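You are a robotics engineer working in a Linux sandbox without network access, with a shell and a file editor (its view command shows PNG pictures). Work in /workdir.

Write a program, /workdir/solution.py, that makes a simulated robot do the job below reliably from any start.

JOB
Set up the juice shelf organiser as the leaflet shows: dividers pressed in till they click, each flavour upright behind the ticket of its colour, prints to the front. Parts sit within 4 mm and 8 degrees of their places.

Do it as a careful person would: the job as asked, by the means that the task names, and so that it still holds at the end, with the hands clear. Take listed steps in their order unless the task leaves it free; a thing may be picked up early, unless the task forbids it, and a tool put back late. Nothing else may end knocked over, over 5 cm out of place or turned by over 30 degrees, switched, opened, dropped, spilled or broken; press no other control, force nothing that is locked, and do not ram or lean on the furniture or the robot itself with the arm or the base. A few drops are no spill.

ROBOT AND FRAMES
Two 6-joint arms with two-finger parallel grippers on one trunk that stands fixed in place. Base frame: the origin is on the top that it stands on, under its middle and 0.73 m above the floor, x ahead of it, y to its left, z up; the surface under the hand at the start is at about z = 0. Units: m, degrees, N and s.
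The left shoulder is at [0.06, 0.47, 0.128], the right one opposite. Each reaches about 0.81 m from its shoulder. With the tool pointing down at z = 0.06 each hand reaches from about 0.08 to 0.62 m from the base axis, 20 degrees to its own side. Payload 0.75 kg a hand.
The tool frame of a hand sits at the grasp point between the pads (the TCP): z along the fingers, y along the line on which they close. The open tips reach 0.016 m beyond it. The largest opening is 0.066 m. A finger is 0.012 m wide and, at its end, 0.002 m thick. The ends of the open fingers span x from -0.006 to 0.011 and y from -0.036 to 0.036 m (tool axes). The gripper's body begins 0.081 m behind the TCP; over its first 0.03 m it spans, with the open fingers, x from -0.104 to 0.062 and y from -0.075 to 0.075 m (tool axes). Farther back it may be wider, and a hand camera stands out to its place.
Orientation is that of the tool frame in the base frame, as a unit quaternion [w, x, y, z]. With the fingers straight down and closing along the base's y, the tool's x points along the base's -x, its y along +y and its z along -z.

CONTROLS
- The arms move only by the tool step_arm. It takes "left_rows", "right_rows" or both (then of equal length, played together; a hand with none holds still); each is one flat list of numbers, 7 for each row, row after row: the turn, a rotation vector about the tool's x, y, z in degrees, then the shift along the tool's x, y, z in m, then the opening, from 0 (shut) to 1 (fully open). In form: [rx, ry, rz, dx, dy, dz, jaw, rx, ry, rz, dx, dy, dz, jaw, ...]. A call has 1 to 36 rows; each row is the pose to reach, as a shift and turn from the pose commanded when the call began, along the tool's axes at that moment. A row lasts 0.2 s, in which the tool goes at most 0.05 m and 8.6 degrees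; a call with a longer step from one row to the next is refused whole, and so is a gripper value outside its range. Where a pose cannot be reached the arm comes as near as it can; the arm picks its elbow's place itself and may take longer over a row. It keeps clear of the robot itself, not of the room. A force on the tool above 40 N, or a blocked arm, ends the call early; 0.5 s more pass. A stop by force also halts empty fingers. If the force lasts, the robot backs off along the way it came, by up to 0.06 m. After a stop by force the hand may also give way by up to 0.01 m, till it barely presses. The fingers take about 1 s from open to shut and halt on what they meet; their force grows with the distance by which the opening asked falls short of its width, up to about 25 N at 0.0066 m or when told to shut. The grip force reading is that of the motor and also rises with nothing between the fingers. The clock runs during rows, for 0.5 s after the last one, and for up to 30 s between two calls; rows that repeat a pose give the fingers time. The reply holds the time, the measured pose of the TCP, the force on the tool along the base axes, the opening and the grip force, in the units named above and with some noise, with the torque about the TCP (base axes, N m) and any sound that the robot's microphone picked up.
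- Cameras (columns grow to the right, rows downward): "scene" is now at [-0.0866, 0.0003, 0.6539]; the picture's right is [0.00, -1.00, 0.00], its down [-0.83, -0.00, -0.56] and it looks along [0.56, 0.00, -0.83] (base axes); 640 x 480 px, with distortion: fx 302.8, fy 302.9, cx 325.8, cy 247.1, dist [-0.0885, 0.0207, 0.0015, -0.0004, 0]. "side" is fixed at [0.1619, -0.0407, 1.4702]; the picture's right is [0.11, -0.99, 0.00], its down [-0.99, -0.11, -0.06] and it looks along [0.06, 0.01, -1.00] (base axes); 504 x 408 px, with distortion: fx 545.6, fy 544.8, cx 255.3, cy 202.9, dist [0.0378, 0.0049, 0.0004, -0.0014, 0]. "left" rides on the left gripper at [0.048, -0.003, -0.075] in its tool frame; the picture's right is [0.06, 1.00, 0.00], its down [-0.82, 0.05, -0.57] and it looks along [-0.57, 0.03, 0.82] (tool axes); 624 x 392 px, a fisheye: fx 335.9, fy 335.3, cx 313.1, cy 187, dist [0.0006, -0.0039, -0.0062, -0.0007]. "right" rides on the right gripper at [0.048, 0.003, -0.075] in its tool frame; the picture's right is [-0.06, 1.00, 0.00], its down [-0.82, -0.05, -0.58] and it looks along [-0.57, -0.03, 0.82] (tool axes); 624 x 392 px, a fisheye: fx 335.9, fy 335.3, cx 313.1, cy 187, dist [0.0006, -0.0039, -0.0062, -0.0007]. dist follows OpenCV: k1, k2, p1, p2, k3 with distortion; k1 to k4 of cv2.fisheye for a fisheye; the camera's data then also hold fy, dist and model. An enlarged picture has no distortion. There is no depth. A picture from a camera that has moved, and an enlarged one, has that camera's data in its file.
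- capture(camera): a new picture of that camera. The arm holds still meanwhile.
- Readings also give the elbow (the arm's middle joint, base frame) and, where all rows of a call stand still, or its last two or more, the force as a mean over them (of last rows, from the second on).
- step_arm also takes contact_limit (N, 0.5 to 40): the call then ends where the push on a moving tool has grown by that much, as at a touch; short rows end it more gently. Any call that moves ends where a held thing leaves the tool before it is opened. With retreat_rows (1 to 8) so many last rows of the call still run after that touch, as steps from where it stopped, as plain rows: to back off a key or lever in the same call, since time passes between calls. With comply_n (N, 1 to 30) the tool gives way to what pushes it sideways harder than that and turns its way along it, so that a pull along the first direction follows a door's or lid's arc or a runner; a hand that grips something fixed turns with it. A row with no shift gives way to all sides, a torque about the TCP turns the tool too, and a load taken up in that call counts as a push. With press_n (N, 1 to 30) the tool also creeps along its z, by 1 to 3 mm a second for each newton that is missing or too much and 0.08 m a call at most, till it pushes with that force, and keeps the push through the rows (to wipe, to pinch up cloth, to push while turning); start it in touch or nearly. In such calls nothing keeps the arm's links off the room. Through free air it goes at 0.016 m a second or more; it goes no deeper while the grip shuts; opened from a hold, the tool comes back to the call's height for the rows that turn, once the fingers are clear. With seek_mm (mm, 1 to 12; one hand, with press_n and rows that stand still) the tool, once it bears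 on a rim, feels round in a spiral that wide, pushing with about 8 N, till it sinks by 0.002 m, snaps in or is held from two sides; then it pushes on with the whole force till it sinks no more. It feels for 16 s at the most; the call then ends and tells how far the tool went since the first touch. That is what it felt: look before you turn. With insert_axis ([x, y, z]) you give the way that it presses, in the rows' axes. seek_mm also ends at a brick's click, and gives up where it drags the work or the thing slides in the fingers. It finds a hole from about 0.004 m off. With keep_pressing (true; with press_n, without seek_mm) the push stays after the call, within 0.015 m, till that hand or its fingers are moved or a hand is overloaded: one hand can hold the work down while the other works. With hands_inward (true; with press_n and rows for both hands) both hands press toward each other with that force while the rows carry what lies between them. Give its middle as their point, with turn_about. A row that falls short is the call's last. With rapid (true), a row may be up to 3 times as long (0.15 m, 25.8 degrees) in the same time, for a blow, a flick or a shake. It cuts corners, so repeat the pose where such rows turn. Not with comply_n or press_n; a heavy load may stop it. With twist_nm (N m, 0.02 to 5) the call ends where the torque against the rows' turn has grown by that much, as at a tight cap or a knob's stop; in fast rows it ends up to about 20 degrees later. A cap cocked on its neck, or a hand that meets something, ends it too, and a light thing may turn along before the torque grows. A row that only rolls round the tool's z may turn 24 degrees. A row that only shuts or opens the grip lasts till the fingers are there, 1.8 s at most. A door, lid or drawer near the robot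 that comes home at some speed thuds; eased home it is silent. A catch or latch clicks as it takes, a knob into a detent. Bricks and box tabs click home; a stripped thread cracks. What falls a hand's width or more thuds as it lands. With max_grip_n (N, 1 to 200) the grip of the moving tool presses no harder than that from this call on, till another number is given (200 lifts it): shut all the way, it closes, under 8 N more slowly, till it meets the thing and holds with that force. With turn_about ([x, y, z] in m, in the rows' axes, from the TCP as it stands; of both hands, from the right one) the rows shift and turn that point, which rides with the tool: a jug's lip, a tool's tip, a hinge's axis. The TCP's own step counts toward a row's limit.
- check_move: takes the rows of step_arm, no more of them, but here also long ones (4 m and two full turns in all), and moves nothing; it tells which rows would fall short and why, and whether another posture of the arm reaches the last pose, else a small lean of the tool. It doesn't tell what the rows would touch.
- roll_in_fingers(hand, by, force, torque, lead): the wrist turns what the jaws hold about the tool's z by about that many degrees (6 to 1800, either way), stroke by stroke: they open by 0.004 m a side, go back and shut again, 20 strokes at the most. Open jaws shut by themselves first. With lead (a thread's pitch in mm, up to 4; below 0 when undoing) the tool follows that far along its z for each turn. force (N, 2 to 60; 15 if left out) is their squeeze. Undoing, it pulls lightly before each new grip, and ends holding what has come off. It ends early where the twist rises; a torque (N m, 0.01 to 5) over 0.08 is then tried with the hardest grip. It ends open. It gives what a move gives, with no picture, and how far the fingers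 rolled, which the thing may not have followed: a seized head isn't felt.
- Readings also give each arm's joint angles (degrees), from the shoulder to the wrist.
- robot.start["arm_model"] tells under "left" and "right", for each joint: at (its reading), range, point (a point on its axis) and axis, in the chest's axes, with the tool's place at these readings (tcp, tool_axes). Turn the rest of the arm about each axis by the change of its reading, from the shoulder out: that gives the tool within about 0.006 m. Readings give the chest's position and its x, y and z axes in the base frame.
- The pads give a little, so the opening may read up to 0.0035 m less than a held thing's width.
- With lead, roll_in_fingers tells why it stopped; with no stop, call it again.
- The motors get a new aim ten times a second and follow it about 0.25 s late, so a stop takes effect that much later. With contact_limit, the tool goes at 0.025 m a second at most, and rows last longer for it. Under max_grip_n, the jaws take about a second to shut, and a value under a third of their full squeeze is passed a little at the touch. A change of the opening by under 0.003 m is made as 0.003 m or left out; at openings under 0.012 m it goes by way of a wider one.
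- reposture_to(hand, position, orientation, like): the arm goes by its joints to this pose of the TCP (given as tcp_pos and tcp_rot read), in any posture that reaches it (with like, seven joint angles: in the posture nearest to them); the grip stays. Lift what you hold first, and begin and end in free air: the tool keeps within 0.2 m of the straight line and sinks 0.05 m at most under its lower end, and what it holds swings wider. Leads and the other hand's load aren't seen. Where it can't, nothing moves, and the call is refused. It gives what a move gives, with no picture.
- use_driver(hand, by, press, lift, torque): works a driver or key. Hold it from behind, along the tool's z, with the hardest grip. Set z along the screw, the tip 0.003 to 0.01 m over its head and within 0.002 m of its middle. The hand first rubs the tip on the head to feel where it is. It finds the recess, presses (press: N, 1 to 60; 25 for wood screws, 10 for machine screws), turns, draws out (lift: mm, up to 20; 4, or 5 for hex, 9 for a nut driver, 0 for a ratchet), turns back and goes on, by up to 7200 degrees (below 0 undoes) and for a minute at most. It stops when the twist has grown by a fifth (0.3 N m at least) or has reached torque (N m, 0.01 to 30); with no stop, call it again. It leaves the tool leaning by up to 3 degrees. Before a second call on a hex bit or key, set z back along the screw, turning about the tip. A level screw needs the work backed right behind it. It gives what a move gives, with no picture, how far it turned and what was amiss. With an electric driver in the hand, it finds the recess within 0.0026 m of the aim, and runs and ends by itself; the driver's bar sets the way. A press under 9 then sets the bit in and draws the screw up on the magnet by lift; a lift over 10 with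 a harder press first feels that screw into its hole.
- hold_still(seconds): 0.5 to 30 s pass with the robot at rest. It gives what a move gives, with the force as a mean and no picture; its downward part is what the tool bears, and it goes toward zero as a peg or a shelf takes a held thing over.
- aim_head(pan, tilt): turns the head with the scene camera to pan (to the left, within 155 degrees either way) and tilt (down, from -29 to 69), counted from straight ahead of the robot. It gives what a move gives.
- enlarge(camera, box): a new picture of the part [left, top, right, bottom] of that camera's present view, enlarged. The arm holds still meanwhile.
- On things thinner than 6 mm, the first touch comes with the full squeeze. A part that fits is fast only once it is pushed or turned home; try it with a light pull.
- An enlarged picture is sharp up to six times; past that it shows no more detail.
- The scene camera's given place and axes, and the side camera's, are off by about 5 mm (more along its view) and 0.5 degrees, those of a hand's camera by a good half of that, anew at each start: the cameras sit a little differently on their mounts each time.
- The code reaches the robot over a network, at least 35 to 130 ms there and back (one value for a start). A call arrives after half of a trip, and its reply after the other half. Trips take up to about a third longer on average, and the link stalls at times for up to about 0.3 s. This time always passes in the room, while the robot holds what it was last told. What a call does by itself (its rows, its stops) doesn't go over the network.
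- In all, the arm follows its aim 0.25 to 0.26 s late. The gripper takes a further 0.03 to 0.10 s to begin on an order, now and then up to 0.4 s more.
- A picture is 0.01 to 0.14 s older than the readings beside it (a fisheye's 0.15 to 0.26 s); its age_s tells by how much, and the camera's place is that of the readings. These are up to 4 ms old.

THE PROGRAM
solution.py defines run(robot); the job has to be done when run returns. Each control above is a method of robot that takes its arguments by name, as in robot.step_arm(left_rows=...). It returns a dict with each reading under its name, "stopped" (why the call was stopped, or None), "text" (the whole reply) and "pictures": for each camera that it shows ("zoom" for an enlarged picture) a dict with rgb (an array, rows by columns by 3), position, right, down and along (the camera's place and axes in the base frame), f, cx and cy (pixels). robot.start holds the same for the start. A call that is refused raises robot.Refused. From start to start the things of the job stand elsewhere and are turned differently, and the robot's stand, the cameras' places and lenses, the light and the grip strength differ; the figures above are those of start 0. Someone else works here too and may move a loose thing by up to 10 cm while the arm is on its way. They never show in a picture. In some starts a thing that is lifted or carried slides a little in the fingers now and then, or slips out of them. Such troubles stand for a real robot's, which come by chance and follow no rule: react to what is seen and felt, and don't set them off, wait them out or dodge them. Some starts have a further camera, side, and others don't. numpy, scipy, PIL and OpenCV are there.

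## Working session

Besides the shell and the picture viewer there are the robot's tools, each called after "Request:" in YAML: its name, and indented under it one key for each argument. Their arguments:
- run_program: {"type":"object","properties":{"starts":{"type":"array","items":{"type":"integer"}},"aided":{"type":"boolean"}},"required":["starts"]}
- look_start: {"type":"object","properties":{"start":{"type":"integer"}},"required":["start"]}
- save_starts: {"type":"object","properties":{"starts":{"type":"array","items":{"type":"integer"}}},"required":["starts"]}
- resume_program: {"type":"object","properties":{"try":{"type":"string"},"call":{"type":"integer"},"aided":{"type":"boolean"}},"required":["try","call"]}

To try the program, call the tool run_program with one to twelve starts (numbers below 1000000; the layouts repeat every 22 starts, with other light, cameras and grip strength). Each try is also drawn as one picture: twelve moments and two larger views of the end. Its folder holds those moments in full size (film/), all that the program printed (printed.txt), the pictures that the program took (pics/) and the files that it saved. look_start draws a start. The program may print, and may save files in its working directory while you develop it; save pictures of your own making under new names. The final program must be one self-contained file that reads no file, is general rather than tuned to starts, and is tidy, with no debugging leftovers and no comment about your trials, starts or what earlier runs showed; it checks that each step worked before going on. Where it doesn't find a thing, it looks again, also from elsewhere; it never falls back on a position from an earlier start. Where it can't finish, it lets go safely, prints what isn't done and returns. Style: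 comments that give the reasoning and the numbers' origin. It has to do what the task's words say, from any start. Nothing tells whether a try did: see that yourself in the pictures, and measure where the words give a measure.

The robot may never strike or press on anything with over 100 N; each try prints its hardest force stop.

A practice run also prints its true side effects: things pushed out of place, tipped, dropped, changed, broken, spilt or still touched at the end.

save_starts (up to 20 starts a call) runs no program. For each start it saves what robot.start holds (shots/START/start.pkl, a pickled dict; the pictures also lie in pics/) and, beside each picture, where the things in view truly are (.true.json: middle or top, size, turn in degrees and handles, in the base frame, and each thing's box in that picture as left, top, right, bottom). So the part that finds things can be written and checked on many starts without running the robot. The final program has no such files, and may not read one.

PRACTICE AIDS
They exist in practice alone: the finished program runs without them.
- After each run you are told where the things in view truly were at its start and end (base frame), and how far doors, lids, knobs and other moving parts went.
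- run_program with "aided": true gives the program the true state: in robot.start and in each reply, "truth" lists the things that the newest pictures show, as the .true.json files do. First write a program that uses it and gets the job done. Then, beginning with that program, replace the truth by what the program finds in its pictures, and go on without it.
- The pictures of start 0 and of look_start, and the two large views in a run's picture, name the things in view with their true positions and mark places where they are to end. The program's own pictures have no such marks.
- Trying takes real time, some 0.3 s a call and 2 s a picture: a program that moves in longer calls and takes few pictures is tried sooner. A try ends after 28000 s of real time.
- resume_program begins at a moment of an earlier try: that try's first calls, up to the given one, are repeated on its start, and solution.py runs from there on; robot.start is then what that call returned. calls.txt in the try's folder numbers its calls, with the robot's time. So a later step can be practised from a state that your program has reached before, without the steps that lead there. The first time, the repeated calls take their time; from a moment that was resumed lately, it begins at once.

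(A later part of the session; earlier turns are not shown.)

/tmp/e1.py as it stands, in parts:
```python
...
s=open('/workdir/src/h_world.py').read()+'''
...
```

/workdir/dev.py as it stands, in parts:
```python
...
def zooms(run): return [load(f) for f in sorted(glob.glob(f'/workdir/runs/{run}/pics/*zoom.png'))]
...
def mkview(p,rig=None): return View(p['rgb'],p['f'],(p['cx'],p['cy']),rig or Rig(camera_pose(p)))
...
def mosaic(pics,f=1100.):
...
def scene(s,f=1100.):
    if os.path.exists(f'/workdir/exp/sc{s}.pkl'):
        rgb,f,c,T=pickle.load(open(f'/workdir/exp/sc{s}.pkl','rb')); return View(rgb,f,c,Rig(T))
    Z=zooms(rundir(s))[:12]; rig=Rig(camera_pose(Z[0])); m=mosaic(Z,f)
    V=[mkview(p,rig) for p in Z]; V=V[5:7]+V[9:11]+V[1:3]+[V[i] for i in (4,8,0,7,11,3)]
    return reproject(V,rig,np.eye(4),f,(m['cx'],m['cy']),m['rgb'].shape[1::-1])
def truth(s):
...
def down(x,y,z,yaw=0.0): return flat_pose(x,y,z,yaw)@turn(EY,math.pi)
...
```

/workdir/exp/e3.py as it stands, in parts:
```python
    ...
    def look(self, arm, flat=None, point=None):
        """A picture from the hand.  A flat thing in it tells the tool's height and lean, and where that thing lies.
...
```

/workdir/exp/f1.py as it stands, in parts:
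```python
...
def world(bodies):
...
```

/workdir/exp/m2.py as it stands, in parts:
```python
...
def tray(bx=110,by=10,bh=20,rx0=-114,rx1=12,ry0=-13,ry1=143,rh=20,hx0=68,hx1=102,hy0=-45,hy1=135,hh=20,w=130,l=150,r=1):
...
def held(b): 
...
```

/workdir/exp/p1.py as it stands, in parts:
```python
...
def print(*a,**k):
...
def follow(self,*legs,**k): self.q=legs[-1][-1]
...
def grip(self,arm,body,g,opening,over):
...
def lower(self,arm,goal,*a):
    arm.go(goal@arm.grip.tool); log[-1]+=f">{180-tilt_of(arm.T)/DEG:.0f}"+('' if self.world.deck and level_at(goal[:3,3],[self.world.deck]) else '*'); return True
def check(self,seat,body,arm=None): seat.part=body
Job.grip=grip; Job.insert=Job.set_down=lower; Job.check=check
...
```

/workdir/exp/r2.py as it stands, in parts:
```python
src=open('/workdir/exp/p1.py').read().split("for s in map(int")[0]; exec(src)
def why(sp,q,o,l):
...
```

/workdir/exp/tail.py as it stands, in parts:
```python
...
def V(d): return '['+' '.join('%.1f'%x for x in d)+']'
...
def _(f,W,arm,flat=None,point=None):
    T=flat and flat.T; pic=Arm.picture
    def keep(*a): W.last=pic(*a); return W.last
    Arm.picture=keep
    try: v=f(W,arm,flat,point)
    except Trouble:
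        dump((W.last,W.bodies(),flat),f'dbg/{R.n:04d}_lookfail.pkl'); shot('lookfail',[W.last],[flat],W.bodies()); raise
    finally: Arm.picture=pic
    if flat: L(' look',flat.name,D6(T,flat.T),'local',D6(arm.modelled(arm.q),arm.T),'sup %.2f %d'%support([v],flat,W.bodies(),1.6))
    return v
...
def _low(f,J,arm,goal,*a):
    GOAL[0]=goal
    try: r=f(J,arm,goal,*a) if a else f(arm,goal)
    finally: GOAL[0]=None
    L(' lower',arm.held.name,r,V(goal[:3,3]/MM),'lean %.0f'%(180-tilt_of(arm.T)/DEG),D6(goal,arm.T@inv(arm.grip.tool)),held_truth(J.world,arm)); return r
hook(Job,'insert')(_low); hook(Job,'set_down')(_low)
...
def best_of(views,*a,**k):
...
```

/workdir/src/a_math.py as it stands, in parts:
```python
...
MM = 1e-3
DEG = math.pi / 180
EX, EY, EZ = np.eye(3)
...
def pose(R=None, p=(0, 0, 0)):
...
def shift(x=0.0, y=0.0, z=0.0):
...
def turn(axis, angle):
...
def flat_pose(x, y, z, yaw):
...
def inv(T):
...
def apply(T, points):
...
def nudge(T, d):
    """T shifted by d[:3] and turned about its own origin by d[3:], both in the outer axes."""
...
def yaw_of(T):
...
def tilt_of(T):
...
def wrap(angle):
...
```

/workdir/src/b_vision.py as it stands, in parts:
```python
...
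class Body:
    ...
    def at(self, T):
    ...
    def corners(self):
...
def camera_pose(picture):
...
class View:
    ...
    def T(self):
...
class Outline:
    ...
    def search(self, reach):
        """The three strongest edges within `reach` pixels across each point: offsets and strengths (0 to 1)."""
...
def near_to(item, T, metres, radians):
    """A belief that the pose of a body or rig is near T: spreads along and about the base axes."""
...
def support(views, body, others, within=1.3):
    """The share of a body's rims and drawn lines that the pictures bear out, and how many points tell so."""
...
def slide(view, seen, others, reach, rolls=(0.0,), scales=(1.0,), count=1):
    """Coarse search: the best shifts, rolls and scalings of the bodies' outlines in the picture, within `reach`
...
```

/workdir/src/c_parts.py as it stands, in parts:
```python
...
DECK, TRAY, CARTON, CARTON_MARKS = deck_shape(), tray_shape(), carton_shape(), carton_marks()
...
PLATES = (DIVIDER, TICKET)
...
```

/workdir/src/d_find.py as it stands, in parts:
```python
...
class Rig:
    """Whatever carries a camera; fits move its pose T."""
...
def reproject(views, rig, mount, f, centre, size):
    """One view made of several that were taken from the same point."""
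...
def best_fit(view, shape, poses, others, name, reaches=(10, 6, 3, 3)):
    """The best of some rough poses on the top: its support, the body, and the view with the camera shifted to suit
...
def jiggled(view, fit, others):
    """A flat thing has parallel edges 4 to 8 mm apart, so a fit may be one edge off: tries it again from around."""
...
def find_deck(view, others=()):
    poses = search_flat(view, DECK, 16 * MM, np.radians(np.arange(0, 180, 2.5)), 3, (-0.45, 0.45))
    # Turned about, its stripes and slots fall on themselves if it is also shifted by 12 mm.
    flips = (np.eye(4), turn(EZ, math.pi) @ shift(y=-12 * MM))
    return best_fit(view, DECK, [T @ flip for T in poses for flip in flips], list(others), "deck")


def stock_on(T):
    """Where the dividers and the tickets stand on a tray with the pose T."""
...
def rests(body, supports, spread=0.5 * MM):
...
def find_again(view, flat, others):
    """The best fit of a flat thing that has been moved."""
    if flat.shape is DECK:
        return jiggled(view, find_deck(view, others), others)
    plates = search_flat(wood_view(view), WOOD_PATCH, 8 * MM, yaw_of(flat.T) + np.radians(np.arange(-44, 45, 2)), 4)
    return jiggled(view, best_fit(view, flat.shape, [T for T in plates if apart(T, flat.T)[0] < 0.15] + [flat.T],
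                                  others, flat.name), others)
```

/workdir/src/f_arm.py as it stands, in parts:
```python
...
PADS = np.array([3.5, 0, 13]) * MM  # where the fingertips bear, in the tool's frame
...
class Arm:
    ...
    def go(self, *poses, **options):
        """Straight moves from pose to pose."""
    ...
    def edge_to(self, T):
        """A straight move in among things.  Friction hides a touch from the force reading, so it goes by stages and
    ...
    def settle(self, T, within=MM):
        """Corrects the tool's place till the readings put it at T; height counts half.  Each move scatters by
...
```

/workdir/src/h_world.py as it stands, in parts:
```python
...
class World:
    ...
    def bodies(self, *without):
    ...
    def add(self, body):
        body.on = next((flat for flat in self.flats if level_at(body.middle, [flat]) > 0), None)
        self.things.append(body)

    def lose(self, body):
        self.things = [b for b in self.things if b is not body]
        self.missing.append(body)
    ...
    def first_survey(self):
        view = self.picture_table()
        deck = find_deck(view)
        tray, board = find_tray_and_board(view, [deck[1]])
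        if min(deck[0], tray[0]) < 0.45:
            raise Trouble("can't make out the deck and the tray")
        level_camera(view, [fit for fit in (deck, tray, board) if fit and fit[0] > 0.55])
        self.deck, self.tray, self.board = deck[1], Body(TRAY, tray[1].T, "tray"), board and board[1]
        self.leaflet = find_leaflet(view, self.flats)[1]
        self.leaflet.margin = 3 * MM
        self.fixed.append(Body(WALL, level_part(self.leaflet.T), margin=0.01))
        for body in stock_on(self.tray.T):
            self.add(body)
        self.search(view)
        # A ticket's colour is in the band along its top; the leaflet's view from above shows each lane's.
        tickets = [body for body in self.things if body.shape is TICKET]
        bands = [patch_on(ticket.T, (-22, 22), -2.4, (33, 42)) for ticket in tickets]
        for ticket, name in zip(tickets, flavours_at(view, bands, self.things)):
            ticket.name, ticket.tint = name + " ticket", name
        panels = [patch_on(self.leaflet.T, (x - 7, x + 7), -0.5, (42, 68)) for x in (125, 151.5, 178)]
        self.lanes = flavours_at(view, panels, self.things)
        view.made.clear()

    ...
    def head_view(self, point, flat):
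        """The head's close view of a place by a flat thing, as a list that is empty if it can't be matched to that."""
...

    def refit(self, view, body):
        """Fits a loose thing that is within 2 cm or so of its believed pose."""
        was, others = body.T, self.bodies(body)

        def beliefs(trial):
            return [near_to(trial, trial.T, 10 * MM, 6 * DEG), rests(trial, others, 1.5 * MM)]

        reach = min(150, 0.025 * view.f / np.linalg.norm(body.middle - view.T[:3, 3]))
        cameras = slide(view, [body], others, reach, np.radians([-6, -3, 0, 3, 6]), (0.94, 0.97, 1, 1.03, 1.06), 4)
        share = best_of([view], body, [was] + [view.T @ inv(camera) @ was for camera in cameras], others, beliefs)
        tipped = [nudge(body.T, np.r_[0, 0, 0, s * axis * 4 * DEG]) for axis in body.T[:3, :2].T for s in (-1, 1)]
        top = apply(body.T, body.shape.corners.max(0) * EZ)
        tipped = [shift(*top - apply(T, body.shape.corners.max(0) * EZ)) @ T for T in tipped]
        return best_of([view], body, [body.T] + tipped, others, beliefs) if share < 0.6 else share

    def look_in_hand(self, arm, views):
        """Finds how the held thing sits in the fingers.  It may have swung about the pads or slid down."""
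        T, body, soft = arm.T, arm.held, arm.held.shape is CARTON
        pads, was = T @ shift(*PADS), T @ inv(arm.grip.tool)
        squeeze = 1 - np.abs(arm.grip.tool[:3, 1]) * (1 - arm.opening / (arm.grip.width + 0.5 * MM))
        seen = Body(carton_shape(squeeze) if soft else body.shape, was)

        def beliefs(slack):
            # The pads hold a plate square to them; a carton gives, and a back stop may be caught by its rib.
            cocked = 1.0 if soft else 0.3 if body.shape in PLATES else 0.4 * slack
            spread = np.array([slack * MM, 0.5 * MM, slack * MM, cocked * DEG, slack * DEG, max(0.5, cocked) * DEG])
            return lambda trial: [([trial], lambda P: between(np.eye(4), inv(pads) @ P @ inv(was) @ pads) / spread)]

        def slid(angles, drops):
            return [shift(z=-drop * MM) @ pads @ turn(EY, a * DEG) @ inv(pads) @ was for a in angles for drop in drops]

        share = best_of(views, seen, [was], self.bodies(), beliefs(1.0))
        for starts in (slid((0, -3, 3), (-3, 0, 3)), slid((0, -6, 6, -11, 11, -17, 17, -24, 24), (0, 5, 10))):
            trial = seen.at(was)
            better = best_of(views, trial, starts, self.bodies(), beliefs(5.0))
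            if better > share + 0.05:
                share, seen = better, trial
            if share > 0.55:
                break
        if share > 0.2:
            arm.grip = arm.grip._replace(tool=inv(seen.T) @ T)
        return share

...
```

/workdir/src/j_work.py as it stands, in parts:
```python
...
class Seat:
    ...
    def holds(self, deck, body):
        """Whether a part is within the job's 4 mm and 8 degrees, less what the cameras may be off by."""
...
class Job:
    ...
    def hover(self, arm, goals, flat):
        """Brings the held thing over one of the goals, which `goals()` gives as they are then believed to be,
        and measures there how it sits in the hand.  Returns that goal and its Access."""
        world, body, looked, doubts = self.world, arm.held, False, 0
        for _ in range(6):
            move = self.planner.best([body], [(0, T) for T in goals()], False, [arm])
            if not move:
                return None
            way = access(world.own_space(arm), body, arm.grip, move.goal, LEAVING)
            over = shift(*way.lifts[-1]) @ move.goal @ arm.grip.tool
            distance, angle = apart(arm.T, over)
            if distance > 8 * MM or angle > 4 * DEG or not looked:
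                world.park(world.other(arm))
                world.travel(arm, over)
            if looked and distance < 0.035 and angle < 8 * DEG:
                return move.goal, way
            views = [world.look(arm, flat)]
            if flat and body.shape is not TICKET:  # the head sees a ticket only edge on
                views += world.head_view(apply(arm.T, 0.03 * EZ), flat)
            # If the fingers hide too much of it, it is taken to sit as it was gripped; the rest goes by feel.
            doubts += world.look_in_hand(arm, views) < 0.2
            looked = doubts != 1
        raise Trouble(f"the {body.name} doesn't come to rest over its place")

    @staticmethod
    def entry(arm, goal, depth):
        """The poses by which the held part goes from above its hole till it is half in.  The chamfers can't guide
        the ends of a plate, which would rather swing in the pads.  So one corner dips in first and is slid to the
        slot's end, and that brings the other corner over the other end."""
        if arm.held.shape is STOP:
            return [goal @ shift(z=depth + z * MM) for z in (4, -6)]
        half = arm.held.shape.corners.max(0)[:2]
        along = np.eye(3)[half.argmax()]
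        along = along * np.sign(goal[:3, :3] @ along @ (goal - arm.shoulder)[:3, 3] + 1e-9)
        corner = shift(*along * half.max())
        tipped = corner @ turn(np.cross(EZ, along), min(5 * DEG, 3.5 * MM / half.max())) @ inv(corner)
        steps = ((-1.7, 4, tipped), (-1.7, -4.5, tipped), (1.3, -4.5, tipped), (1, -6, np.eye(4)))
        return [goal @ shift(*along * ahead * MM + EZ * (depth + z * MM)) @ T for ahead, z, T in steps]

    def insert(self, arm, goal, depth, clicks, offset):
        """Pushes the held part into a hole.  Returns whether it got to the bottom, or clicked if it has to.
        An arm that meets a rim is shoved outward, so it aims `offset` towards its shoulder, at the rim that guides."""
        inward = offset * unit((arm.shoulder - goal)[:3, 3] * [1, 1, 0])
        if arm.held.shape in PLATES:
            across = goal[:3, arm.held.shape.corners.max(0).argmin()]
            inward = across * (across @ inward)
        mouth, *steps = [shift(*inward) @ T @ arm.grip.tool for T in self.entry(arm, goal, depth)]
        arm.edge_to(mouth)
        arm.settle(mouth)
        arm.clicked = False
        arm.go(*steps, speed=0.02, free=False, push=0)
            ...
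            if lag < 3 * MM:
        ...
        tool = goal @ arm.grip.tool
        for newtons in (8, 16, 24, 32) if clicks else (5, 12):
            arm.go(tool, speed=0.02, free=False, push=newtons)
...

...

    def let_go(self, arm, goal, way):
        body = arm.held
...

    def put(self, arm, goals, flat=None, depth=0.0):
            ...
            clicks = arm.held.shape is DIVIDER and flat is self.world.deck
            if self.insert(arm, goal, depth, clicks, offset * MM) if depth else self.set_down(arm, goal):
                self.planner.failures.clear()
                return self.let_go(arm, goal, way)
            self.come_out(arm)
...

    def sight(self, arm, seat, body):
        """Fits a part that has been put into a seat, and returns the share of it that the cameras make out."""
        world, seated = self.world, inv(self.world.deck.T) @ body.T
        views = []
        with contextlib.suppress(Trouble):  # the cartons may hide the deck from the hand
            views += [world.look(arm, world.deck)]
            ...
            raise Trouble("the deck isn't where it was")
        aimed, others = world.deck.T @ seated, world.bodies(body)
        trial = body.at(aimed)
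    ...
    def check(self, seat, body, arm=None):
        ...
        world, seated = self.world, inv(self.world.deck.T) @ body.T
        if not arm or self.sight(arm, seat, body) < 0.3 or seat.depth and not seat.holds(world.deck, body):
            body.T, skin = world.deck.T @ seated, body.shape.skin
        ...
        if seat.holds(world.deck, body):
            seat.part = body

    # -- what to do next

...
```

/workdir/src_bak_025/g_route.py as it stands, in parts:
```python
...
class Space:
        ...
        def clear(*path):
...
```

```bash
cd /workdir; cat > exp/acc.py <<'E'
import re,glob,sys,numpy as np
def v(s): return np.array(s.split(),float)
for run in sys.argv[1:]:
  for f in sorted(glob.glob('/workdir/runs/%s*/log.txt'%run)):
    h=lo=None
    for l in open(f):
        m=re.search(r'in_hand \w+ carton \[(.*?)\] share (\S+) views (\d) open \S+ \[(.*?)\] TRUE \[(.*?)\] yaw (\S+) tilt (\S+)',l)
        if m: h='hand %4.1f %4.1f %4.1f t%s'%(*(v(m[4])-v(m[5])),m[7])
        m=re.search(r'lower \w+ carton True .* lean (\d+) \[(.*?)\] \[(.*?)\] TRUE \[(.*?)\] yaw (\S+) tilt (\S+)',l)
        if m: lo=(m[1],v(m[2]),v(m[3]),v(m[4]),m[6])
        m=re.search(r'check \w+ \w+ carton (\w+) .* deg \[(.*?)\] TRUE \[(.*?)\]',l)
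        if m and lo:
            t=v(m[3]); n=np.array([round(t[0]/66)*66,-1 if t[1]>-20 else -41]); e=t[:2]-n
            print(f[14:17]+f[23:-8],l.split()[0],h,'| lean',lo[0],'aim %4.1f %4.1f'%tuple(lo[1][:2]),'est-true %4.1f %4.1f t%s'%(*(lo[2]-lo[3])[:2],lo[4]),'| rel %4.1f %4.1f'%tuple((t-lo[3])[:2]),'| %.0f %.0f err %4.1f %4.1f = %.1f'%(*n,*e,np.hypot(*e)),m[1][0]); lo=None
E
python3 exp/acc.py 025 | sed 's/ 0\./  ./g; s/-0\./ -./g; s/  */ /g'
```

```text
02526 446 hand .3 -.1 -.4 t2 | lean 1 aim .1 1.5 est-true 1.4 .0 t0 | rel 1.0 -.2 | -66 -1 err -.3 1.8 = 1.8 T
02526 473 hand .5 .2 -1.5 t1 | lean 0 aim .2 .3 est-true 2.5 .5 t0 | rel .0 .0 | 0 -1 err -2.2 .4 = 2.2 T
02526 496 hand .8 -.5 -.5 t1 | lean 1 aim -.1 -.5 est-true 1.7 -.3 t0 | rel .0 .0 | 66 -1 err -1.7 .6 = 1.8 T
02526 522 hand -.3 .3 -1.0 t3 | lean 7 aim 1.3 -.7 est-true -.4 1.4 t0 | rel .2 .9 | -66 -41 err 1.7 -1.6 = 2.3 T
02526 584 hand -.3 .4 -3.6 t1 | lean 2 aim .1 1.1 est-true .9 .9 t0 | rel .0 .0 | 0 -41 err -.7 -.8 = 1.1 F
02528 410 hand -.7 -.3 -.5 t0 | lean 0 aim 1.1 .8 est-true -1.7 -.9 t0 | rel .0 .0 | -66 -1 err 2.9 2.5 = 3.8 F
02528 437 hand .0 -.1 -.6 t1 | lean 1 aim .7 -.9 est-true -1.2 -.6 t0 | rel .0 .0 | -66 -1 err 1.7 .6 = 1.8 T
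02528 464 hand .3 .2 -1.2 t0 | lean 10 aim -.3 -.7 est-true -1.2 1.2 t0 | rel -.1 -1.0 | 0 -1 err .7 -2.1 = 2.2 T
02528 504 hand .9 .0 .9 t1 | lean 11 aim -1.0 -.4 est-true -1.1 -.9 t0 | rel .0 .0 | 66 -1 err .3 1.2 = 1.2 F
02528 528 hand .1 -.2 -.7 t0 | lean 1 aim .5 -.1 est-true -.9 -1.5 t0 | rel .0 .0 | 66 -1 err 1.4 2.1 = 2.5 T
02528 632 hand -.4 -.6 -.7 t0 | lean 0 aim -1.1 -.7 est-true -1.9 1.2 t0 | rel .0 .0 | -66 -41 err 1.0 -2.5 = 2.7 T
02528 728 hand -1.1 -.4 -.9 t0 | lean 0 aim -1.1 .5 est-true -2.2 1.1 t0 | rel -1.0 .1 | 0 -41 err .3 -1.2 = 1.2 T
02528 751 hand -.9 .2 -.6 t0 | lean 0 aim -.6 -.5 est-true -2.2 -1.1 t0 | rel -1.0 .1 | 66 -41 err .7 .0 = .7 T
02529 413 hand .5 1.4 -1.3 t1 | lean 1 aim .5 .4 est-true .5 3.0 t1 | rel .0 .0 | -66 -1 err .0 -1.8 = 1.8 T
02529 469 hand -.1 .1 -1.3 t3 | lean 3 aim -.7 -.4 est-true -1.8 1.2 t0 | rel .0 .0 | 0 -1 err 1.2 -.9 = 1.5 T
02529 494 hand -.1 .3 -1.1 t2 | lean 2 aim .5 -.0 est-true 1.1 1.0 t0 | rel .0 .0 | 66 -1 err -.6 -.3 = .7 T
```

```bash
cd /workdir; ./lg 025_start26 143 162 | cut -c1-130; for r in runs/02[1-5]*; do grep -B12 'lower divider True' $r/log.txt | awk '/heard/{h=1} /   f /{last=$0} /lower divider True/{if(!h) print FILENAME, last; h=0}' ; done | cut -c1-120; grep -c 'lower divider True' runs/02[1-5]*/log.txt | awk -F: '{s+=$2} END{print s}'; grep 'lane divider' runs/025_start26/*.txt | tail -1 | tr ';' '\n' | grep -i "divider" | tail -4
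```

```text
143 312  look deck [0.4 -0.2 0 0 0 0] local [-0.1 0.2 -0.9 0.1 0 0] sup 0.81 500
144 312  in_hand divider [-0.1 0 -0.4 0.3 0 0] share 0.70 views 2 open 2.8 [32.6 -0.2 61.3] TRUE [33.5 -1.0 62.0] yaw 0 tilt 0
148 324    f 0 [-1.0 0.6 0.4 -0.8 -0.2 0.1] [3.9 -13.5 -0.8]
149 326    f 8 [-1.1 0.9 -0.1 0.2 0 -0.1] [1.4 -0.6 0.7]
150 328    f 16 [-1.0 0.6 -0.2 0.1 0.1 0] [-1.4 6.2 4.6]
151 331    f 24 [-1.0 0.1 -0.2 -0.1 0.1 0.1] [0.1 -0.1 8.3]
152 333    f 32 [-1.0 0.3 -0.4 0.1 0.1 0.1] [0.2 2.4 13.6]
153 335  lower divider True [185.4 -15.2 4.0] lean 0 [-1.0 0.9 0 0.2 0.1 0.2] [32.0 0.8 30.0] TRUE [33.7 0 31.0] yaw 0 tilt 0
156 339  look deck [-0.4 0.2 0 0 0 0.1] local [0 0.2 -1.1 0.1 0 0] sup 0.89 500
157 339  sight 0.54 2
157 339  check divider True 0 mm 0 deg [33.0 0 30.0] TRUE [33.7 0 31.0] yaw 0 tilt 0
159 347  look tray [0.2 0.7 0 0 0 0.1] local [0.1 -0.1 -0.1 -0.1 -0.1 0] sup 0.86 116
159 347  look_at divider [0.1 0.4 0.1 0 0 0.2] share 0.65
159 347 grip left divider [389.3 415.5 34.1] at [0.0 0 35.0] w 4 lean 0 open 22
- 152 333    f 32 [-1.0 0.3 -0.4 0.1 0.1 0.1] [0.2 2.4 13.6]
32
```

```bash
cd /workdir; for r in runs/02[45]*; do awk '/ grip /{s=""; d=($5=="divider")} d&&/   f /{gsub(/[\[\]]/,""); s=s" "$4":"$7"("$13")"} d&&/heard: snap/{s=s" SNAP"} /lower divider/{match($0,/TRUE \[[^]]*\]/); print substr(FILENAME,8,1) substr(FILENAME,15,2),$1,s,$5,substr($0,RSTART+RLENGTH-5,2); s=""}' $r/log.txt; done | sed 's/\.[0-9])/)/g' | cut -c1-110
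```

```text
422 94  0:1.0(-1) 8:0.6(3) SNAP 16:-0.5(11) True 94
422 122  0:2.8(-1) 8:0.2(5) SNAP 16:-0.4(13) True 12
422 144  0:3.4(-0) 8:0.8(2) SNAP 16:-0.1(13) True 14
422 167  0:5.5(-2) SNAP 8:-0.1(16) True 16
423 87  0:2.5(-0) 8:1.4(7) SNAP 16:0.3(13) True 87
423 109  0:3.5(-1) SNAP 8:2.1(15) True 10
423 134  0:1.8(-1) 8:1.3(4) 16:1.0(14) SNAP 24:0.1(16) True 13
423 158  0:2.2(-0) 8:0.8(4) SNAP 16:-0.1(13) True 15
424 87  0:1.8(-2) SNAP 8:-0.1(-0) True 87
424 114  0:2.7(-2) SNAP 8:0.3(-2) True 11
424 135  0:1.9(-0) SNAP 8:0.5(0) True 13
424 187  0:3.8(-2) 8:0.9(-1) SNAP 16:-0.5(13) True 18
425 83  0:9.5(2) 8:8.7(5) 8:1.1(4) SNAP 16:-0.3(10) True 83
425 108  0:1.8(-0) 8:1.6(6) 16:1.5(9) SNAP 24:0.3(19) True 10
425 132  0:3.8(-1) 8:1.5(2) SNAP 16:0.2(13) True 13
425 155  0:3.2(-1) 8:1.1(1) SNAP 16:0.0(14) True 15
526 93  0:2.3(-0) 8:1.9(7) SNAP 16:1.1(13) True 93
526 117  0:8.7(3) 8:4.4(16) 16:4.4(22) 24:4.2(26) 32:4.2(31) False 35
526 128  0:1.2(-0) 8:0.8(4) SNAP 16:-0.5(10) True 30
526 153  0:0.4(-0) 8:-0.1(0) 16:-0.2(4) 24:-0.2(8) 32:-0.4(13) True 31
526 180  0:7.8(0) 8:4.4(21) 16:4.4(16) 24:4.3(30) 32:4.2(33) False 35
526 196  0:12.8(3) 8:12.0(6) 15:7.5(8) 8:7.5(6) 16:7.3(21) 24:7.2(25) 32:7.2(30) False 37
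526 214  0:12.4(3) 8:11.5(6) 15:8.3(15) 8:7.9(21) 16:7.8(22) 24:7.7(27) 32:7.8(32) False 37
526 228  0:14.1(2) 8:13.8(5) 15:10.9(10) False 38
526 256  0:9.7(0) 8:8.4(2) 8:5.4(19) 16:5.4(20) 24:5.3(22) 32:5.2(24) False 36
526 267  0:4.4(-1) 8:0.8(11) SNAP 16:-0.3(16) True 30
528 128  0:3.4(-2) 8:0.9(1) 16:0.7(11) SNAP 24:-0.4(21) True 12
528 155  0:8.9(0) 8:4.4(19) 16:4.4(18) 24:4.4(22) 32:4.3(25) False 35
528 166  0:3.4(-2) 8:1.2(3) SNAP 16:0.2(13) True 30
528 190  0:2.4(-2) 8:0.5(1) SNAP 16:-0.5(14) True 30
528 213  0:1.6(-1) 8:1.0(1) SNAP 16:-0.3(14) True 30
529 130  0:3.1(-0) 8:1.4(2) SNAP 16:0.2(15) True 13
529 155  0:3.2(-1) 8:1.8(2) SNAP 16:0.5(12) True 30
529 178  0:3.7(-0) 8:1.8(4) SNAP 16:0.8(13) True 30
529 201  0:4.4(-2) 8:2.9(6) SNAP 16:2.1(13) True 30
```

```bash
cd /workdir; cat > exp/e4.py <<'E'
import sys; sys.path.insert(0,'/workdir/exp'); from ed import *
sub('d_find','''    # Turned about, its stripes and slots fall on themselves if it is also shifted by 12 mm.
    flips = (np.eye(4), turn(EZ, math.pi) @ shift(y=-12 * MM))
    return best_fit(view, DECK, [T @ flip for T in poses for flip in flips], list(others), "deck")''',
'''    # Turned about, its outline falls on itself, and so do its stripes if it is also shifted by 12 mm.
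    flips = [np.eye(4)] + [turn(EZ, math.pi) @ shift(y=y * MM) for y in (0, -6, -12)]
    return jiggled(view, best_fit(view, DECK, [T @ flip for T in poses for flip in flips], list(others), "deck"), list(others))''')
sub('d_find','return jiggled(view, find_deck(view, others), others)','return find_deck(view, others)')
sub('h_world','''        for body in stock_on(self.tray.T):
            self.add(body)
''','''        for body in stock_on(self.tray.T):
            self.add(body)
            body.placed = True
''')
sub('h_world','''        self.things.append(body)

    def lose''','''        self.things.append(body)
        body.placed = False

    def lose''')
cut('h_world','    def refit(','    def look_in_hand(','''    def refit(self, view, body):
        """Fits a loose thing that is within 2 cm or so of its believed pose."""
        was, others = body.T, self.bodies(body)

        def fit(starts, tilt):
            return best_of([view], body, starts, others, lambda b: [
                near_to(b, b.T, 10 * MM, (tilt * DEG, tilt * DEG, 6 * DEG)), rests(b, others, 1.5 * MM)])

        reach = min(150, 0.025 * view.f / np.linalg.norm(body.middle - view.T[:3, 3]))
        cameras = slide(view, [body], others, reach, np.radians([-6, -3, 0, 3, 6]), (0.94, 0.97, 1, 1.03, 1.06), 4)
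        starts = [was] + [view.T @ inv(camera) @ was for camera in cameras]
        top = body.shape.corners.max(0) * EZ
        if body.shape is CARTON and tilt_of(was) < 6 * DEG:  # from above, little shows of whether it stands straight
            share = fit([flat_pose(*apply(T, top) - top, yaw_of(T)) for T in starts], 0.5)
            if share > 0.55:
                return share
        share = fit(starts, 6)
        tipped = [nudge(body.T, np.r_[0, 0, 0, s * axis * 4 * DEG]) for axis in body.T[:3, :2].T for s in (-1, 1)]
        return fit([body.T] + [shift(*apply(body.T, top) - apply(T, top)) @ T for T in tipped], 6) if share < 0.6 else share

''')
cut('h_world','''        for starts in (slid((0, -3, 3)''','''        if share > 0.2:''','''        for slack, enough, starts in ((5, 0.55, slid((0, -3, 3), (-3, 0, 3))),
                                      (5, 0.3, slid((0, -6, 6, -11, 11, -17, 17, -24, 24), (0, 5, 10))),
                                      (20, 0, slid(range(-70, 71, 7), (0, 6)))):
            trial = seen.at(was)
            better = best_of(views, trial, starts, self.bodies(), beliefs(slack))
            if better > (share + 0.05 if slack < 20 else 0.4):
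                share, seen = better, trial
            if share > enough:
                break
''')
sub('h_world','''            cocked = 1.0 if soft else 0.3 if body.shape in PLATES else 0.4 * slack
''','''            cocked = 1.0 if soft else 0.3 if body.shape in PLATES else min(2, 0.4 * slack)
''')
sub('j_work','''            # If the fingers hide too much of it, it is taken to sit as it was gripped; the rest goes by feel.
            doubts += world.look_in_hand(arm, views) < 0.2
            looked = doubts != 1
''','''            # If the fingers hide too much of it, it is taken to sit as it was gripped; the rest goes by feel.
            # A carton is never so hidden, so it has to be put aside and looked at.
            doubts += world.look_in_hand(arm, views) < 0.2
            if doubts > 1 and flat and body.shape is CARTON:
                return None
            looked = doubts != 1
''')
cut('j_work','''        tipped = corner @ turn(''','''    def insert(''','''        tipped = corner @ turn(np.cross(EZ, along), min(5 * DEG, 5 * MM / half.max())) @ inv(corner)
        # The cameras see a divider's ends less well than a ticket's: to about 3 mm rather than 1.7 mm.
        play, dip = MM + 0.03 * half.max(), 4 * MM + 0.025 * half.max()
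        steps = ((-play, 4 * MM, tipped), (-play, -dip, tipped), (0.72 * play, -dip, tipped), (MM, -6 * MM, np.eye(4)))
        return [goal @ shift(*along * ahead + EZ * (depth + z)) @ T for ahead, z, T in steps]

''')
cut('j_work','''        for newtons in (8, 16, 24, 32) if clicks''','''    def let_go(''','''        for newtons in range(8, 57, 8) if clicks else (5, 12):
            arm.go(tool, speed=0.02, free=False, push=newtons)
            height = arm.T[2, 3] - tool[2, 3]
            done = arm.clicked if clicks else height < 2 * MM
            # The catch is in the last 3 mm, so higher up it is jammed.  The robot stops by itself at 40 N.
            if done or newtons > 8 and height > 3.6 * MM or arm.reply[arm.hand + "_force"][2] > 30:
                break
        arm.follow([arm.q], free=False)
        return done

    def set_down(self, arm, goal, flat):
        """Stands the held thing down, anew if it then is off its place.  Returns its pose, or None if it didn't get down."""
        tool, lead = goal @ arm.grip.tool, np.eye(4)
        arm.edge_to(shift(z=5 * MM) @ tool)
        for _ in range(4):
            arm.settle(shift(z=5 * MM) @ lead @ tool)
            for newtons in (2, 5):
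                arm.go(lead @ tool, speed=0.02, free=False, push=newtons)
                if arm.T[2, 3] < tool[2, 3] + 2 * MM:
                    break
            else:
                return None
            arm.follow([arm.q], free=False)
            if flat:  # the arm bends by a millimetre or two as it comes down and is rid of the weight
                was = flat.T
                self.world.look(arm, flat)
                goal, tool = (flat.T @ inv(was) @ T for T in (goal, tool))
            off = (apply(arm.T, PADS) - apply(tool, PADS))[:2]
            if np.linalg.norm(off) < 1.6 * MM:
                break
            lead = shift(*-0.3 * off) @ lead
        return shift(*off) @ goal

''')
sub('j_work','''            if self.insert(arm, goal, depth, clicks, offset * MM) if depth else self.set_down(arm, goal):
                self.planner.failures.clear()
                return self.let_go(arm, goal, way)''','''            if not depth:
                goal = self.set_down(arm, goal, flat)
            if self.insert(arm, goal, depth, clicks, offset * MM) if depth else goal is not None:
                self.planner.failures.clear()
                return self.let_go(arm, goal, way)''')
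sub('j_work','''        if not arm or self.sight(arm, seat, body) < 0.3 or seat.depth and not seat.holds(world.deck, body):''','''        if not arm or self.sight(arm, seat, body) < 0.3 or not seat.holds(world.deck, body):''')
sub('j_work','''            seat.part = body

    # -- what''','''            seat.part, body.placed = body, True

    # -- what''')
cut('j_work','''        views = []
        with contextlib''','''        aimed, others''','''        views = [world.look(arm, world.deck)] + world.head_view(body.middle, world.deck)
''')
sub('/workdir/exp/tail.py','''r=f(J,arm,goal,*a) if a else f(arm,goal)''','''r=f(J,arm,goal,*a)''')
sub('/workdir/exp/tail.py',"arm.held.name,r,V(goal","arm.held.name,r is not None and r is not False and bool(np.any(r)),V(goal")
sub('/workdir/exp/tail.py',"""'sup %.2f %d'%support([v],flat,W.bodies(),1.6))""","""'sup %.2f %d'%(v.share,support([v],flat,W.bodies(),1.6)[1]))""")
sub('/workdir/exp/p1.py',"'*'); return True","'*'); return goal if len(a)==1 else True")
sub('/workdir/exp/p1.py',"def check(self,seat,body,arm=None): seat.part=body","def check(self,seat,body,arm=None): seat.part=body; body.placed=True")
E
python3 exp/e4.py; cat > exp/t5.py <<'E'
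from dev import *
for a in sys.argv[1:]:
    if '_' in a: v=mosaic(zooms(a)[:12]); s=int(a.split('start')[1])%22
    else: s=int(a); v=scene(s)
    t=[t for t in truth(s) if t['name']=='lane deck'][0]; t0=time.time()
    sh,b,l=find_deck(v); T=b.T
    fl=best_fit(v,DECK,[T@turn(EZ,math.pi)@shift(y=y*MM) for y in (0,-6,-12)],[],'d')[0]
    print(a,'%.2f flip %.2f dyaw %.0f d %.0f t%.0f'%(sh,fl,wrap(yaw_of(T)-t['yaw']*DEG)/DEG,math.dist(T[:2,3],t['centre'][:2])/MM,time.time()-t0),end=' | ',flush=True)
E
sed -n '/^def mosaic/,/^class Fake/p' dev.py | head -22; (./py exp/t5.py 025_start27 $(seq 0 9) > /tmp/a.txt 2>&1 &  ./py exp/t5.py $(seq 10 21) > /tmp/b.txt 2>&1; wait); cat /tmp/a.txt /tmp/b.txt
```

```text
def mosaic(pics,f=1100.):
    x0=min(-p['cx']/p['f'] for p in pics); x1=max((639-p['cx'])/p['f'] for p in pics)
    y0=min(-p['cy']/p['f'] for p in pics); y1=max((479-p['cy'])/p['f'] for p in pics)
    W,H=int((x1-x0)*f),int((y1-y0)*f); cx,cy=-x0*f,-y0*f
    out=np.zeros((H,W,3),np.uint8)
    for p in pics:
        k=f/p['f']; A=np.array([[k,0,cx-k*p['cx']],[0,k,cy-k*p['cy']]])
        cv2.warpAffine(p['rgb'],A,(W,H),out,cv2.INTER_LINEAR,cv2.BORDER_TRANSPARENT)
    return dict(pics[0],rgb=out,f=f,cx=cx,cy=cy)

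def scene(s,f=1100.):
    if os.path.exists(f'/workdir/exp/sc{s}.pkl'):
        rgb,f,c,T=pickle.load(open(f'/workdir/exp/sc{s}.pkl','rb')); return View(rgb,f,c,Rig(T))
    Z=zooms(rundir(s))[:12]; rig=Rig(camera_pose(Z[0])); m=mosaic(Z,f)
    V=[mkview(p,rig) for p in Z]; V=V[5:7]+V[9:11]+V[1:3]+[V[i] for i in (4,8,0,7,11,3)]
    return reproject(V,rig,np.eye(4),f,(m['cx'],m['cy']),m['rgb'].shape[1::-1])
def truth(s):
    return pickle.load(open(f'/workdir/runs/{rundir(s)}/log.pkl','rb'))[0]
import time

class FakeRobot:
Traceback (most recent call last):
  File "/workdir/exp/t5.py", line 6, in <module>
    sh,b,l=find_deck(v); T=b.T
           ~~~~~~~~~^^^
  File "<string>", line 114, in find_deck
  File "<string>", line 52, in search_flat
  File "<string>", line 34, in top_view
AttributeError: 'dict' object has no attribute 'T'
10 0.97 flip 0.83 dyaw 0 d 6 t2 | 11 0.97 flip 0.81 dyaw -1 d 5 t1 | 12 0.94 flip 0.79 dyaw 0 d 15 t1 | 13 0.92 flip 0.78 dyaw 0 d 15 t1 | 14 0.92 flip 0.77 dyaw 1 d 7 t1 | 15 0.92 flip 0.79 dyaw -0 d 6 t1 | 16 0.96 flip 0.80 dyaw -1 d 4 t1 | 17 0.95 flip 0.79 dyaw -0 d 6 t2 | 18 0.95 flip 0.80 dyaw -1 d 4 t2 | 19 0.98 flip 0.82 dyaw 1 d 7 t1 | 20 0.96 flip 0.80 dyaw 0 d 7 t2 | 21 0.96 flip 0.80 dyaw 0 d 6 t1 | 
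```

```bash
cd /workdir; cat >> dev.py <<'E'
def first_view(run):
    Z=zooms(run)[:12]; rig=Rig(camera_pose(Z[0])); return reproject([mkview(p,rig) for p in Z],rig,np.eye(4),1100,(1100,660),(2200,1210))
E
sed -i 's/v=mosaic(zooms(a)\[:12\])/v=first_view(a)/' exp/t5.py; ./py exp/t5.py 025_start27 025_start28 025_start29 025_start26 $(seq 0 9) | sed 's/ t[0-9] / /g'; ./py exp/p1.py 3 | cut -c1-200; ./mk 7000
```

```text
025_start27 0.96 flip 0.81 dyaw 0 d 5 | 025_start28 0.94 flip 0.81 dyaw 0 d 6 | 025_start29 0.86 flip 0.44 dyaw 1 d 18 | 025_start26 0.95 flip 0.80 dyaw 1 d 2 | 0 0.95 flip 0.81 dyaw 0 d 8 | 1 0.92 flip 0.78 dyaw -0 d 7 | 2 0.97 flip 0.27 dyaw 0 d 1 | 3 0.95 flip 0.79 dyaw 0 d 2 | 4 0.95 flip 0.79 dyaw 0 d 9 | 5 0.97 flip 0.78 dyaw -0 d 6 | 6 0.94 flip 0.81 dyaw 1 d 4 | 7 0.86 flip 0.68 dyaw -0 d 2 | 8 0.97 flip 0.82 dyaw -0 d 13 | 9 0.93 flip 0.73 dyaw 0 d 13 |    routes 40 time 7 max 0.4 tolls 4.2 legs 2.8 tight []
3 left 0 24s deck 180 y -0 tray 0.25 r:deck0 [fill313 stop 0.54,0.27] l:stop11>10* l:stop40>50 [fill313 oran 0.32,-0.41] r:oran48>40*
```

Request:
run_program:
  starts: [30,31,32,33]
  aided: true

```text
start 30: the program ran to its end; ended at 1124 s after 596 calls; force stops 0; side effects: lane stop is still touched; picture: runs/028_start30/film.png
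truly, at the start (base frame, m): lane deck middle [0.272, 0.015, 0.008], turned 69.0 degrees; back stop middle [0.333, 0.206, 0.036], turned -147.0 degrees; back stop middle [0.466, 0.319, 0.042], turned -94.0 degrees; back stop middle [0.41, 0.501, 0.036], turned -60.0 degrees; guava shelf ticket middle [0.265, 0.28, 0.031], turned -90.0 degrees; litchi shelf ticket middle [0.265, 0.43, 0.031], turned -90.0 degrees; orange shelf ticket middle [0.265, 0.355, 0.031], turned -90.0 degrees; guava drink carton middle [0.144, -0.249, 0.019], turned 119.0 degrees; litchi drink carton middle [0.294, -0.393, 0.068], turned 83.0 degrees; orange drink carton middle [0.129, -0.325, 0.024], turned -3.0 degrees; guava drink carton middle [0.5, -0.294, 0.068], turned -92.0 degrees; litchi drink carton middle [0.349, -0.274, 0.068], turned -66.0 degrees; orange drink carton middle [0.402, -0.178, 0.068], turned -122.0 degrees; lane divider middle [0.435, 0.46, 0.034], turned -90.0 degrees; lane divider middle [0.435, 0.424, 0.034], turned -90.0 degrees; lane divider middle [0.435, 0.388, 0.034], turned -90.0 degrees
truly, at the end (base frame, m): lane deck middle [0.237, 0.005, 0.008], turned 169.0 degrees; back stop middle [0.333, 0.206, 0.036], turned -147.0 degrees; back stop middle [0.278, 0.491, 0.246], turned 0.0 degrees; back stop middle [0.41, 0.501, 0.036], turned -60.0 degrees; guava shelf ticket middle [0.265, 0.28, 0.031], turned -90.0 degrees; litchi shelf ticket middle [0.265, 0.43, 0.031], turned -90.0 degrees; orange shelf ticket middle [0.265, 0.355, 0.031], turned -90.0 degrees; guava drink carton middle [0.144, -0.249, 0.019], turned 119.0 degrees; litchi drink carton middle [0.294, -0.393, 0.068], turned 83.0 degrees; orange drink carton middle [0.129, -0.325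, 0.024], turned -3.0 degrees; guava drink carton middle [0.5, -0.294, 0.068], turned -92.0 degrees; litchi drink carton middle [0.349, -0.274, 0.068], turned -66.0 degrees; orange drink carton middle [0.402, -0.178, 0.068], turned -122.0 degrees; lane divider middle [0.204, 0.012, 0.03], turned 169.0 degrees; lane divider middle [0.269, -0.001, 0.03], turned 169.0 degrees; lane divider middle [0.334, -0.013, 0.03], turned 169.0 degrees
Looking again: the back stop doesn't go in
Looking again: the back stop doesn't go in
Looking again: the back stop doesn't go in
Looking again: the back stop doesn't go in
Looking again: the back stop doesn't go in
Looking again: the back stop doesn't go in
Looking again: the back stop doesn't go in
Looking again: the back stop doesn't go in
Looking again: the back stop doesn't go in
Not done: divider, back stop, back stop, back stop, guava ticket, litchi ticket, orange ticket, back guava carton, back litchi carton, back orange carton, front guava carton, front litchi carton, front orange carton
calls 596 robot 1124 s wall 1540 s mem 689 MB

start 31: the program ran to its end; ended at 1909 s after 877 calls; force stops 0; side effects: none; picture: runs/028_start31/film.png
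truly, at the start (base frame, m): lane deck middle [0.275, 0.034, 0.008], turned -7.0 degrees; back stop middle [0.463, 0.257, 0.044], turned -19.0 degrees; back stop middle [0.306, 0.145, 0.024], turned -37.0 degrees; back stop middle [0.254, 0.297, 0.026], turned 58.0 degrees; guava shelf ticket middle [0.215, 0.23, 0.031], turned -90.0 degrees; litchi shelf ticket middle [0.215, 0.38, 0.031], turned -90.0 degrees; orange shelf ticket middle [0.214, 0.305, 0.031], turned -90.0 degrees; guava drink carton middle [0.076, -0.312, 0.06], turned -148.0 degrees; litchi drink carton middle [0.222, -0.217, 0.068], turned -106.0 degrees; orange drink carton middle [0.114, -0.242, 0.06], turned -174.0 degrees; guava drink carton middle [0.549, -0.266, 0.024], turned 29.0 degrees; litchi drink carton middle [0.325, -0.188, 0.068], turned -48.0 degrees; orange drink carton middle [0.296, -0.423, 0.068], turned -153.0 degrees; lane divider middle [0.385, 0.41, 0.034], turned -90.0 degrees; lane divider middle [0.385, 0.374, 0.034], turned -90.0 degrees; lane divider middle [0.385, 0.338, 0.034], turned -90.0 degrees
truly, at the end (base frame, m): lane deck middle [0.222, 0.031, 0.008], turned 1.0 degrees; back stop middle [0.221, 0.067, 0.042], turned 1.0 degrees; back stop middle [0.155, 0.065, 0.042], turned 1.0 degrees; back stop middle [0.287, 0.068, 0.042], turned 1.0 degrees; guava shelf ticket middle [0.158, -0.036, 0.027], turned 1.0 degrees; litchi shelf ticket middle [0.224, -0.034, 0.027], turned 1.0 degrees; orange shelf ticket middle [0.289, -0.033, 0.027], turned 1.0 degrees; guava drink carton middle [0.159, 0.03, 0.076], turned 2.0 degrees; litchi drink carton middle [0.221, 0.031, 0.076], turned 2.0 degrees; orange drink carton middle [0.288, 0.033, 0.076],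 turned 1.0 degrees; guava drink carton middle [0.158, -0.012, 0.076], turned 1.0 degrees; litchi drink carton middle [0.223, -0.009, 0.076], turned 2.0 degrees; orange drink carton middle [0.288, -0.009, 0.076], turned 2.0 degrees; lane divider middle [0.321, 0.034, 0.03], turned 1.0 degrees; lane divider middle [0.255, 0.032, 0.03], turned -179.0 degrees; lane divider middle [0.189, 0.03, 0.03], turned -179.0 degrees
Looking again: stopped in row 6 (left hand): the held thing left the tool; the commanded pose is now the measured one
Looking again: the litchi ticket isn't where it was
Looking again: the litchi ticket isn't where it was
Looking again: the litchi ticket isn't where it was
Looking again: the litchi ticket isn't where it was
Looking again: the litchi ticket isn't where it was
The organiser is set up.
calls 877 robot 1907 s wall 2489 s mem 658 MB

start 32: the program ran to its end; ended at 1393 s after 605 calls; force stops 0; side effects: none; picture: runs/028_start32/film.png
truly, at the start (base frame, m): lane deck middle [0.339, -0.04, 0.008], turned -31.0 degrees; back stop middle [0.343, 0.236, 0.044], turned -180.0 degrees; back stop middle [0.495, 0.227, 0.044], turned -171.0 degrees; back stop middle [0.395, 0.076, 0.005], turned 176.0 degrees; guava shelf ticket middle [0.251, 0.21, 0.031], turned -94.0 degrees; litchi shelf ticket middle [0.262, 0.36, 0.031], turned -94.0 degrees; orange shelf ticket middle [0.257, 0.285, 0.031], turned -94.0 degrees; guava drink carton middle [0.269, -0.323, 0.068], turned 95.0 degrees; litchi drink carton middle [0.16, -0.348, 0.06], turned -135.0 degrees; orange drink carton middle [0.273, -0.166, 0.024], turned 97.0 degrees; guava drink carton middle [0.598, -0.36, 0.019], turned 103.0 degrees; litchi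 drink carton middle [0.5, -0.145, 0.019], turned 21.0 degrees; orange drink carton middle [0.407, -0.338, 0.068], turned 153.0 degrees; lane divider middle [0.434, 0.377, 0.034], turned -94.0 degrees; lane divider middle [0.431, 0.341, 0.034], turned -94.0 degrees; lane divider middle [0.429, 0.305, 0.034], turned -94.0 degrees
truly, at the end (base frame, m): lane deck middle [0.224, 0.037, 0.008], turned 0.0 degrees; back stop middle [0.224, 0.072, 0.042], turned 0.0 degrees; back stop middle [0.29, 0.073, 0.042], turned 0.0 degrees; back stop middle [0.158, 0.071, 0.042], turned 0.0 degrees; guava shelf ticket middle [0.158, -0.031, 0.027], turned 0.0 degrees; litchi shelf ticket middle [0.224, -0.029, 0.027], turned 0.0 degrees; orange shelf ticket middle [0.29, -0.029, 0.027], turned 0.0 degrees; guava drink carton middle [0.159, 0.033, 0.076], turned 0.0 degrees; litchi drink carton middle [0.224, 0.036, 0.076], turned 0.0 degrees; orange drink carton middle [0.289, -0.005, 0.076], turned 0.0 degrees; guava drink carton middle [0.159, -0.006, 0.076], turned 1.0 degrees; litchi drink carton middle [0.225, -0.004, 0.076], turned 0.0 degrees; orange drink carton middle [0.29, 0.035, 0.076], turned 0.0 degrees; lane divider middle [0.323, 0.038, 0.03], turned 0.0 degrees; lane divider middle [0.257, 0.037, 0.03], turned 0.0 degrees; lane divider middle [0.191, 0.037, 0.03], turned -180.0 degrees
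The organiser is set up.
calls 605 robot 1392 s wall 1792 s mem 628 MB

start 33: the program ran to its end; ended at 1304 s after 642 calls; force stops 0; side effects: none; picture: runs/028_start33/film.png
truly, at the start (base frame, m): lane deck middle [0.287, -0.06, 0.008], turned 84.0 degrees; back stop middle [0.372, 0.258, 0.045], turned 32.0 degrees; back stop middle [0.495, 0.201, 0.018], turned 118.0 degrees; back stop middle [0.274, 0.258, 0.045], turned -51.0 degrees; guava shelf ticket middle [0.215, 0.23, 0.031], turned -90.0 degrees; litchi shelf ticket middle [0.215, 0.38, 0.031], turned -90.0 degrees; orange shelf ticket middle [0.215, 0.305, 0.031], turned -90.0 degrees; guava drink carton middle [0.107, -0.24, 0.06], turned 10.0 degrees; litchi drink carton middle [0.209, -0.379, 0.068], turned 3.0 degrees; orange drink carton middle [0.255, -0.315, 0.068], turned 43.0 degrees; guava drink carton middle [0.297, -0.554, 0.028], turned 92.0 degrees; litchi drink carton middle [0.425, -0.233, 0.068], turned 117.0 degrees; orange drink carton middle [0.422, -0.347, 0.068], turned -151.0 degrees; lane divider middle [0.385, 0.41, 0.034], turned -90.0 degrees; lane divider middle [0.385, 0.374, 0.034], turned -90.0 degrees; lane divider middle [0.385, 0.338, 0.034], turned -90.0 degrees
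truly, at the end (base frame, m): lane deck middle [0.231, -0.016, 0.008], turned 171.0 degrees; back stop middle [0.226, -0.051, 0.042], turned 171.0 degrees; back stop middle [0.16, -0.041, 0.042], turned 171.0 degrees; back stop middle [0.291, -0.061, 0.042], turned 171.0 degrees; guava shelf ticket middle [0.307, 0.039, 0.027], turned 171.0 degrees; litchi shelf ticket middle [0.242, 0.049, 0.027], turned 171.0 degrees; orange shelf ticket middle [0.177, 0.06, 0.027], turned 171.0 degrees; guava drink carton middle [0.296, -0.026, 0.076], turned 171.0 degrees; litchi drink carton middle [0.209, -0.379, 0.068], turned 3.0 degrees; orange drink carton middle [0.166, -0.006, 0.076], turned 170.0 degrees; guava drink carton middle [0.297, -0.554, 0.028], turned 92.0 degrees; litchi drink carton middle [0.23, -0.014, 0.076], turned 171.0 degrees; orange drink carton middle [0.422, -0.347, 0.068], turned -151.0 degrees; lane divider middle [0.134, -0.001, 0.03], turned 171.0 degrees; lane divider middle [0.199, -0.011, 0.03], turned 171.0 degrees; lane divider middle [0.264, -0.021, 0.03], turned 171.0 degrees
Looking again: the left hand has met something
Looking again: can't settle on a grip for the back stop
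Looking again: the guava carton isn't where it was
Looking again: the guava carton isn't where it was
Looking again: the guava carton isn't where it was
Looking again: the guava carton isn't where it was
Looking again: the guava carton isn't where it was
Looking again: the guava carton isn't where it was
Looking again: the guava carton isn't where it was
Looking again: the guava carton isn't where it was
Looking again: the guava carton isn't where it was
Not done: front guava carton, front litchi carton, front orange carton
calls 642 robot 1304 s wall 2512 s mem 637 MB
```

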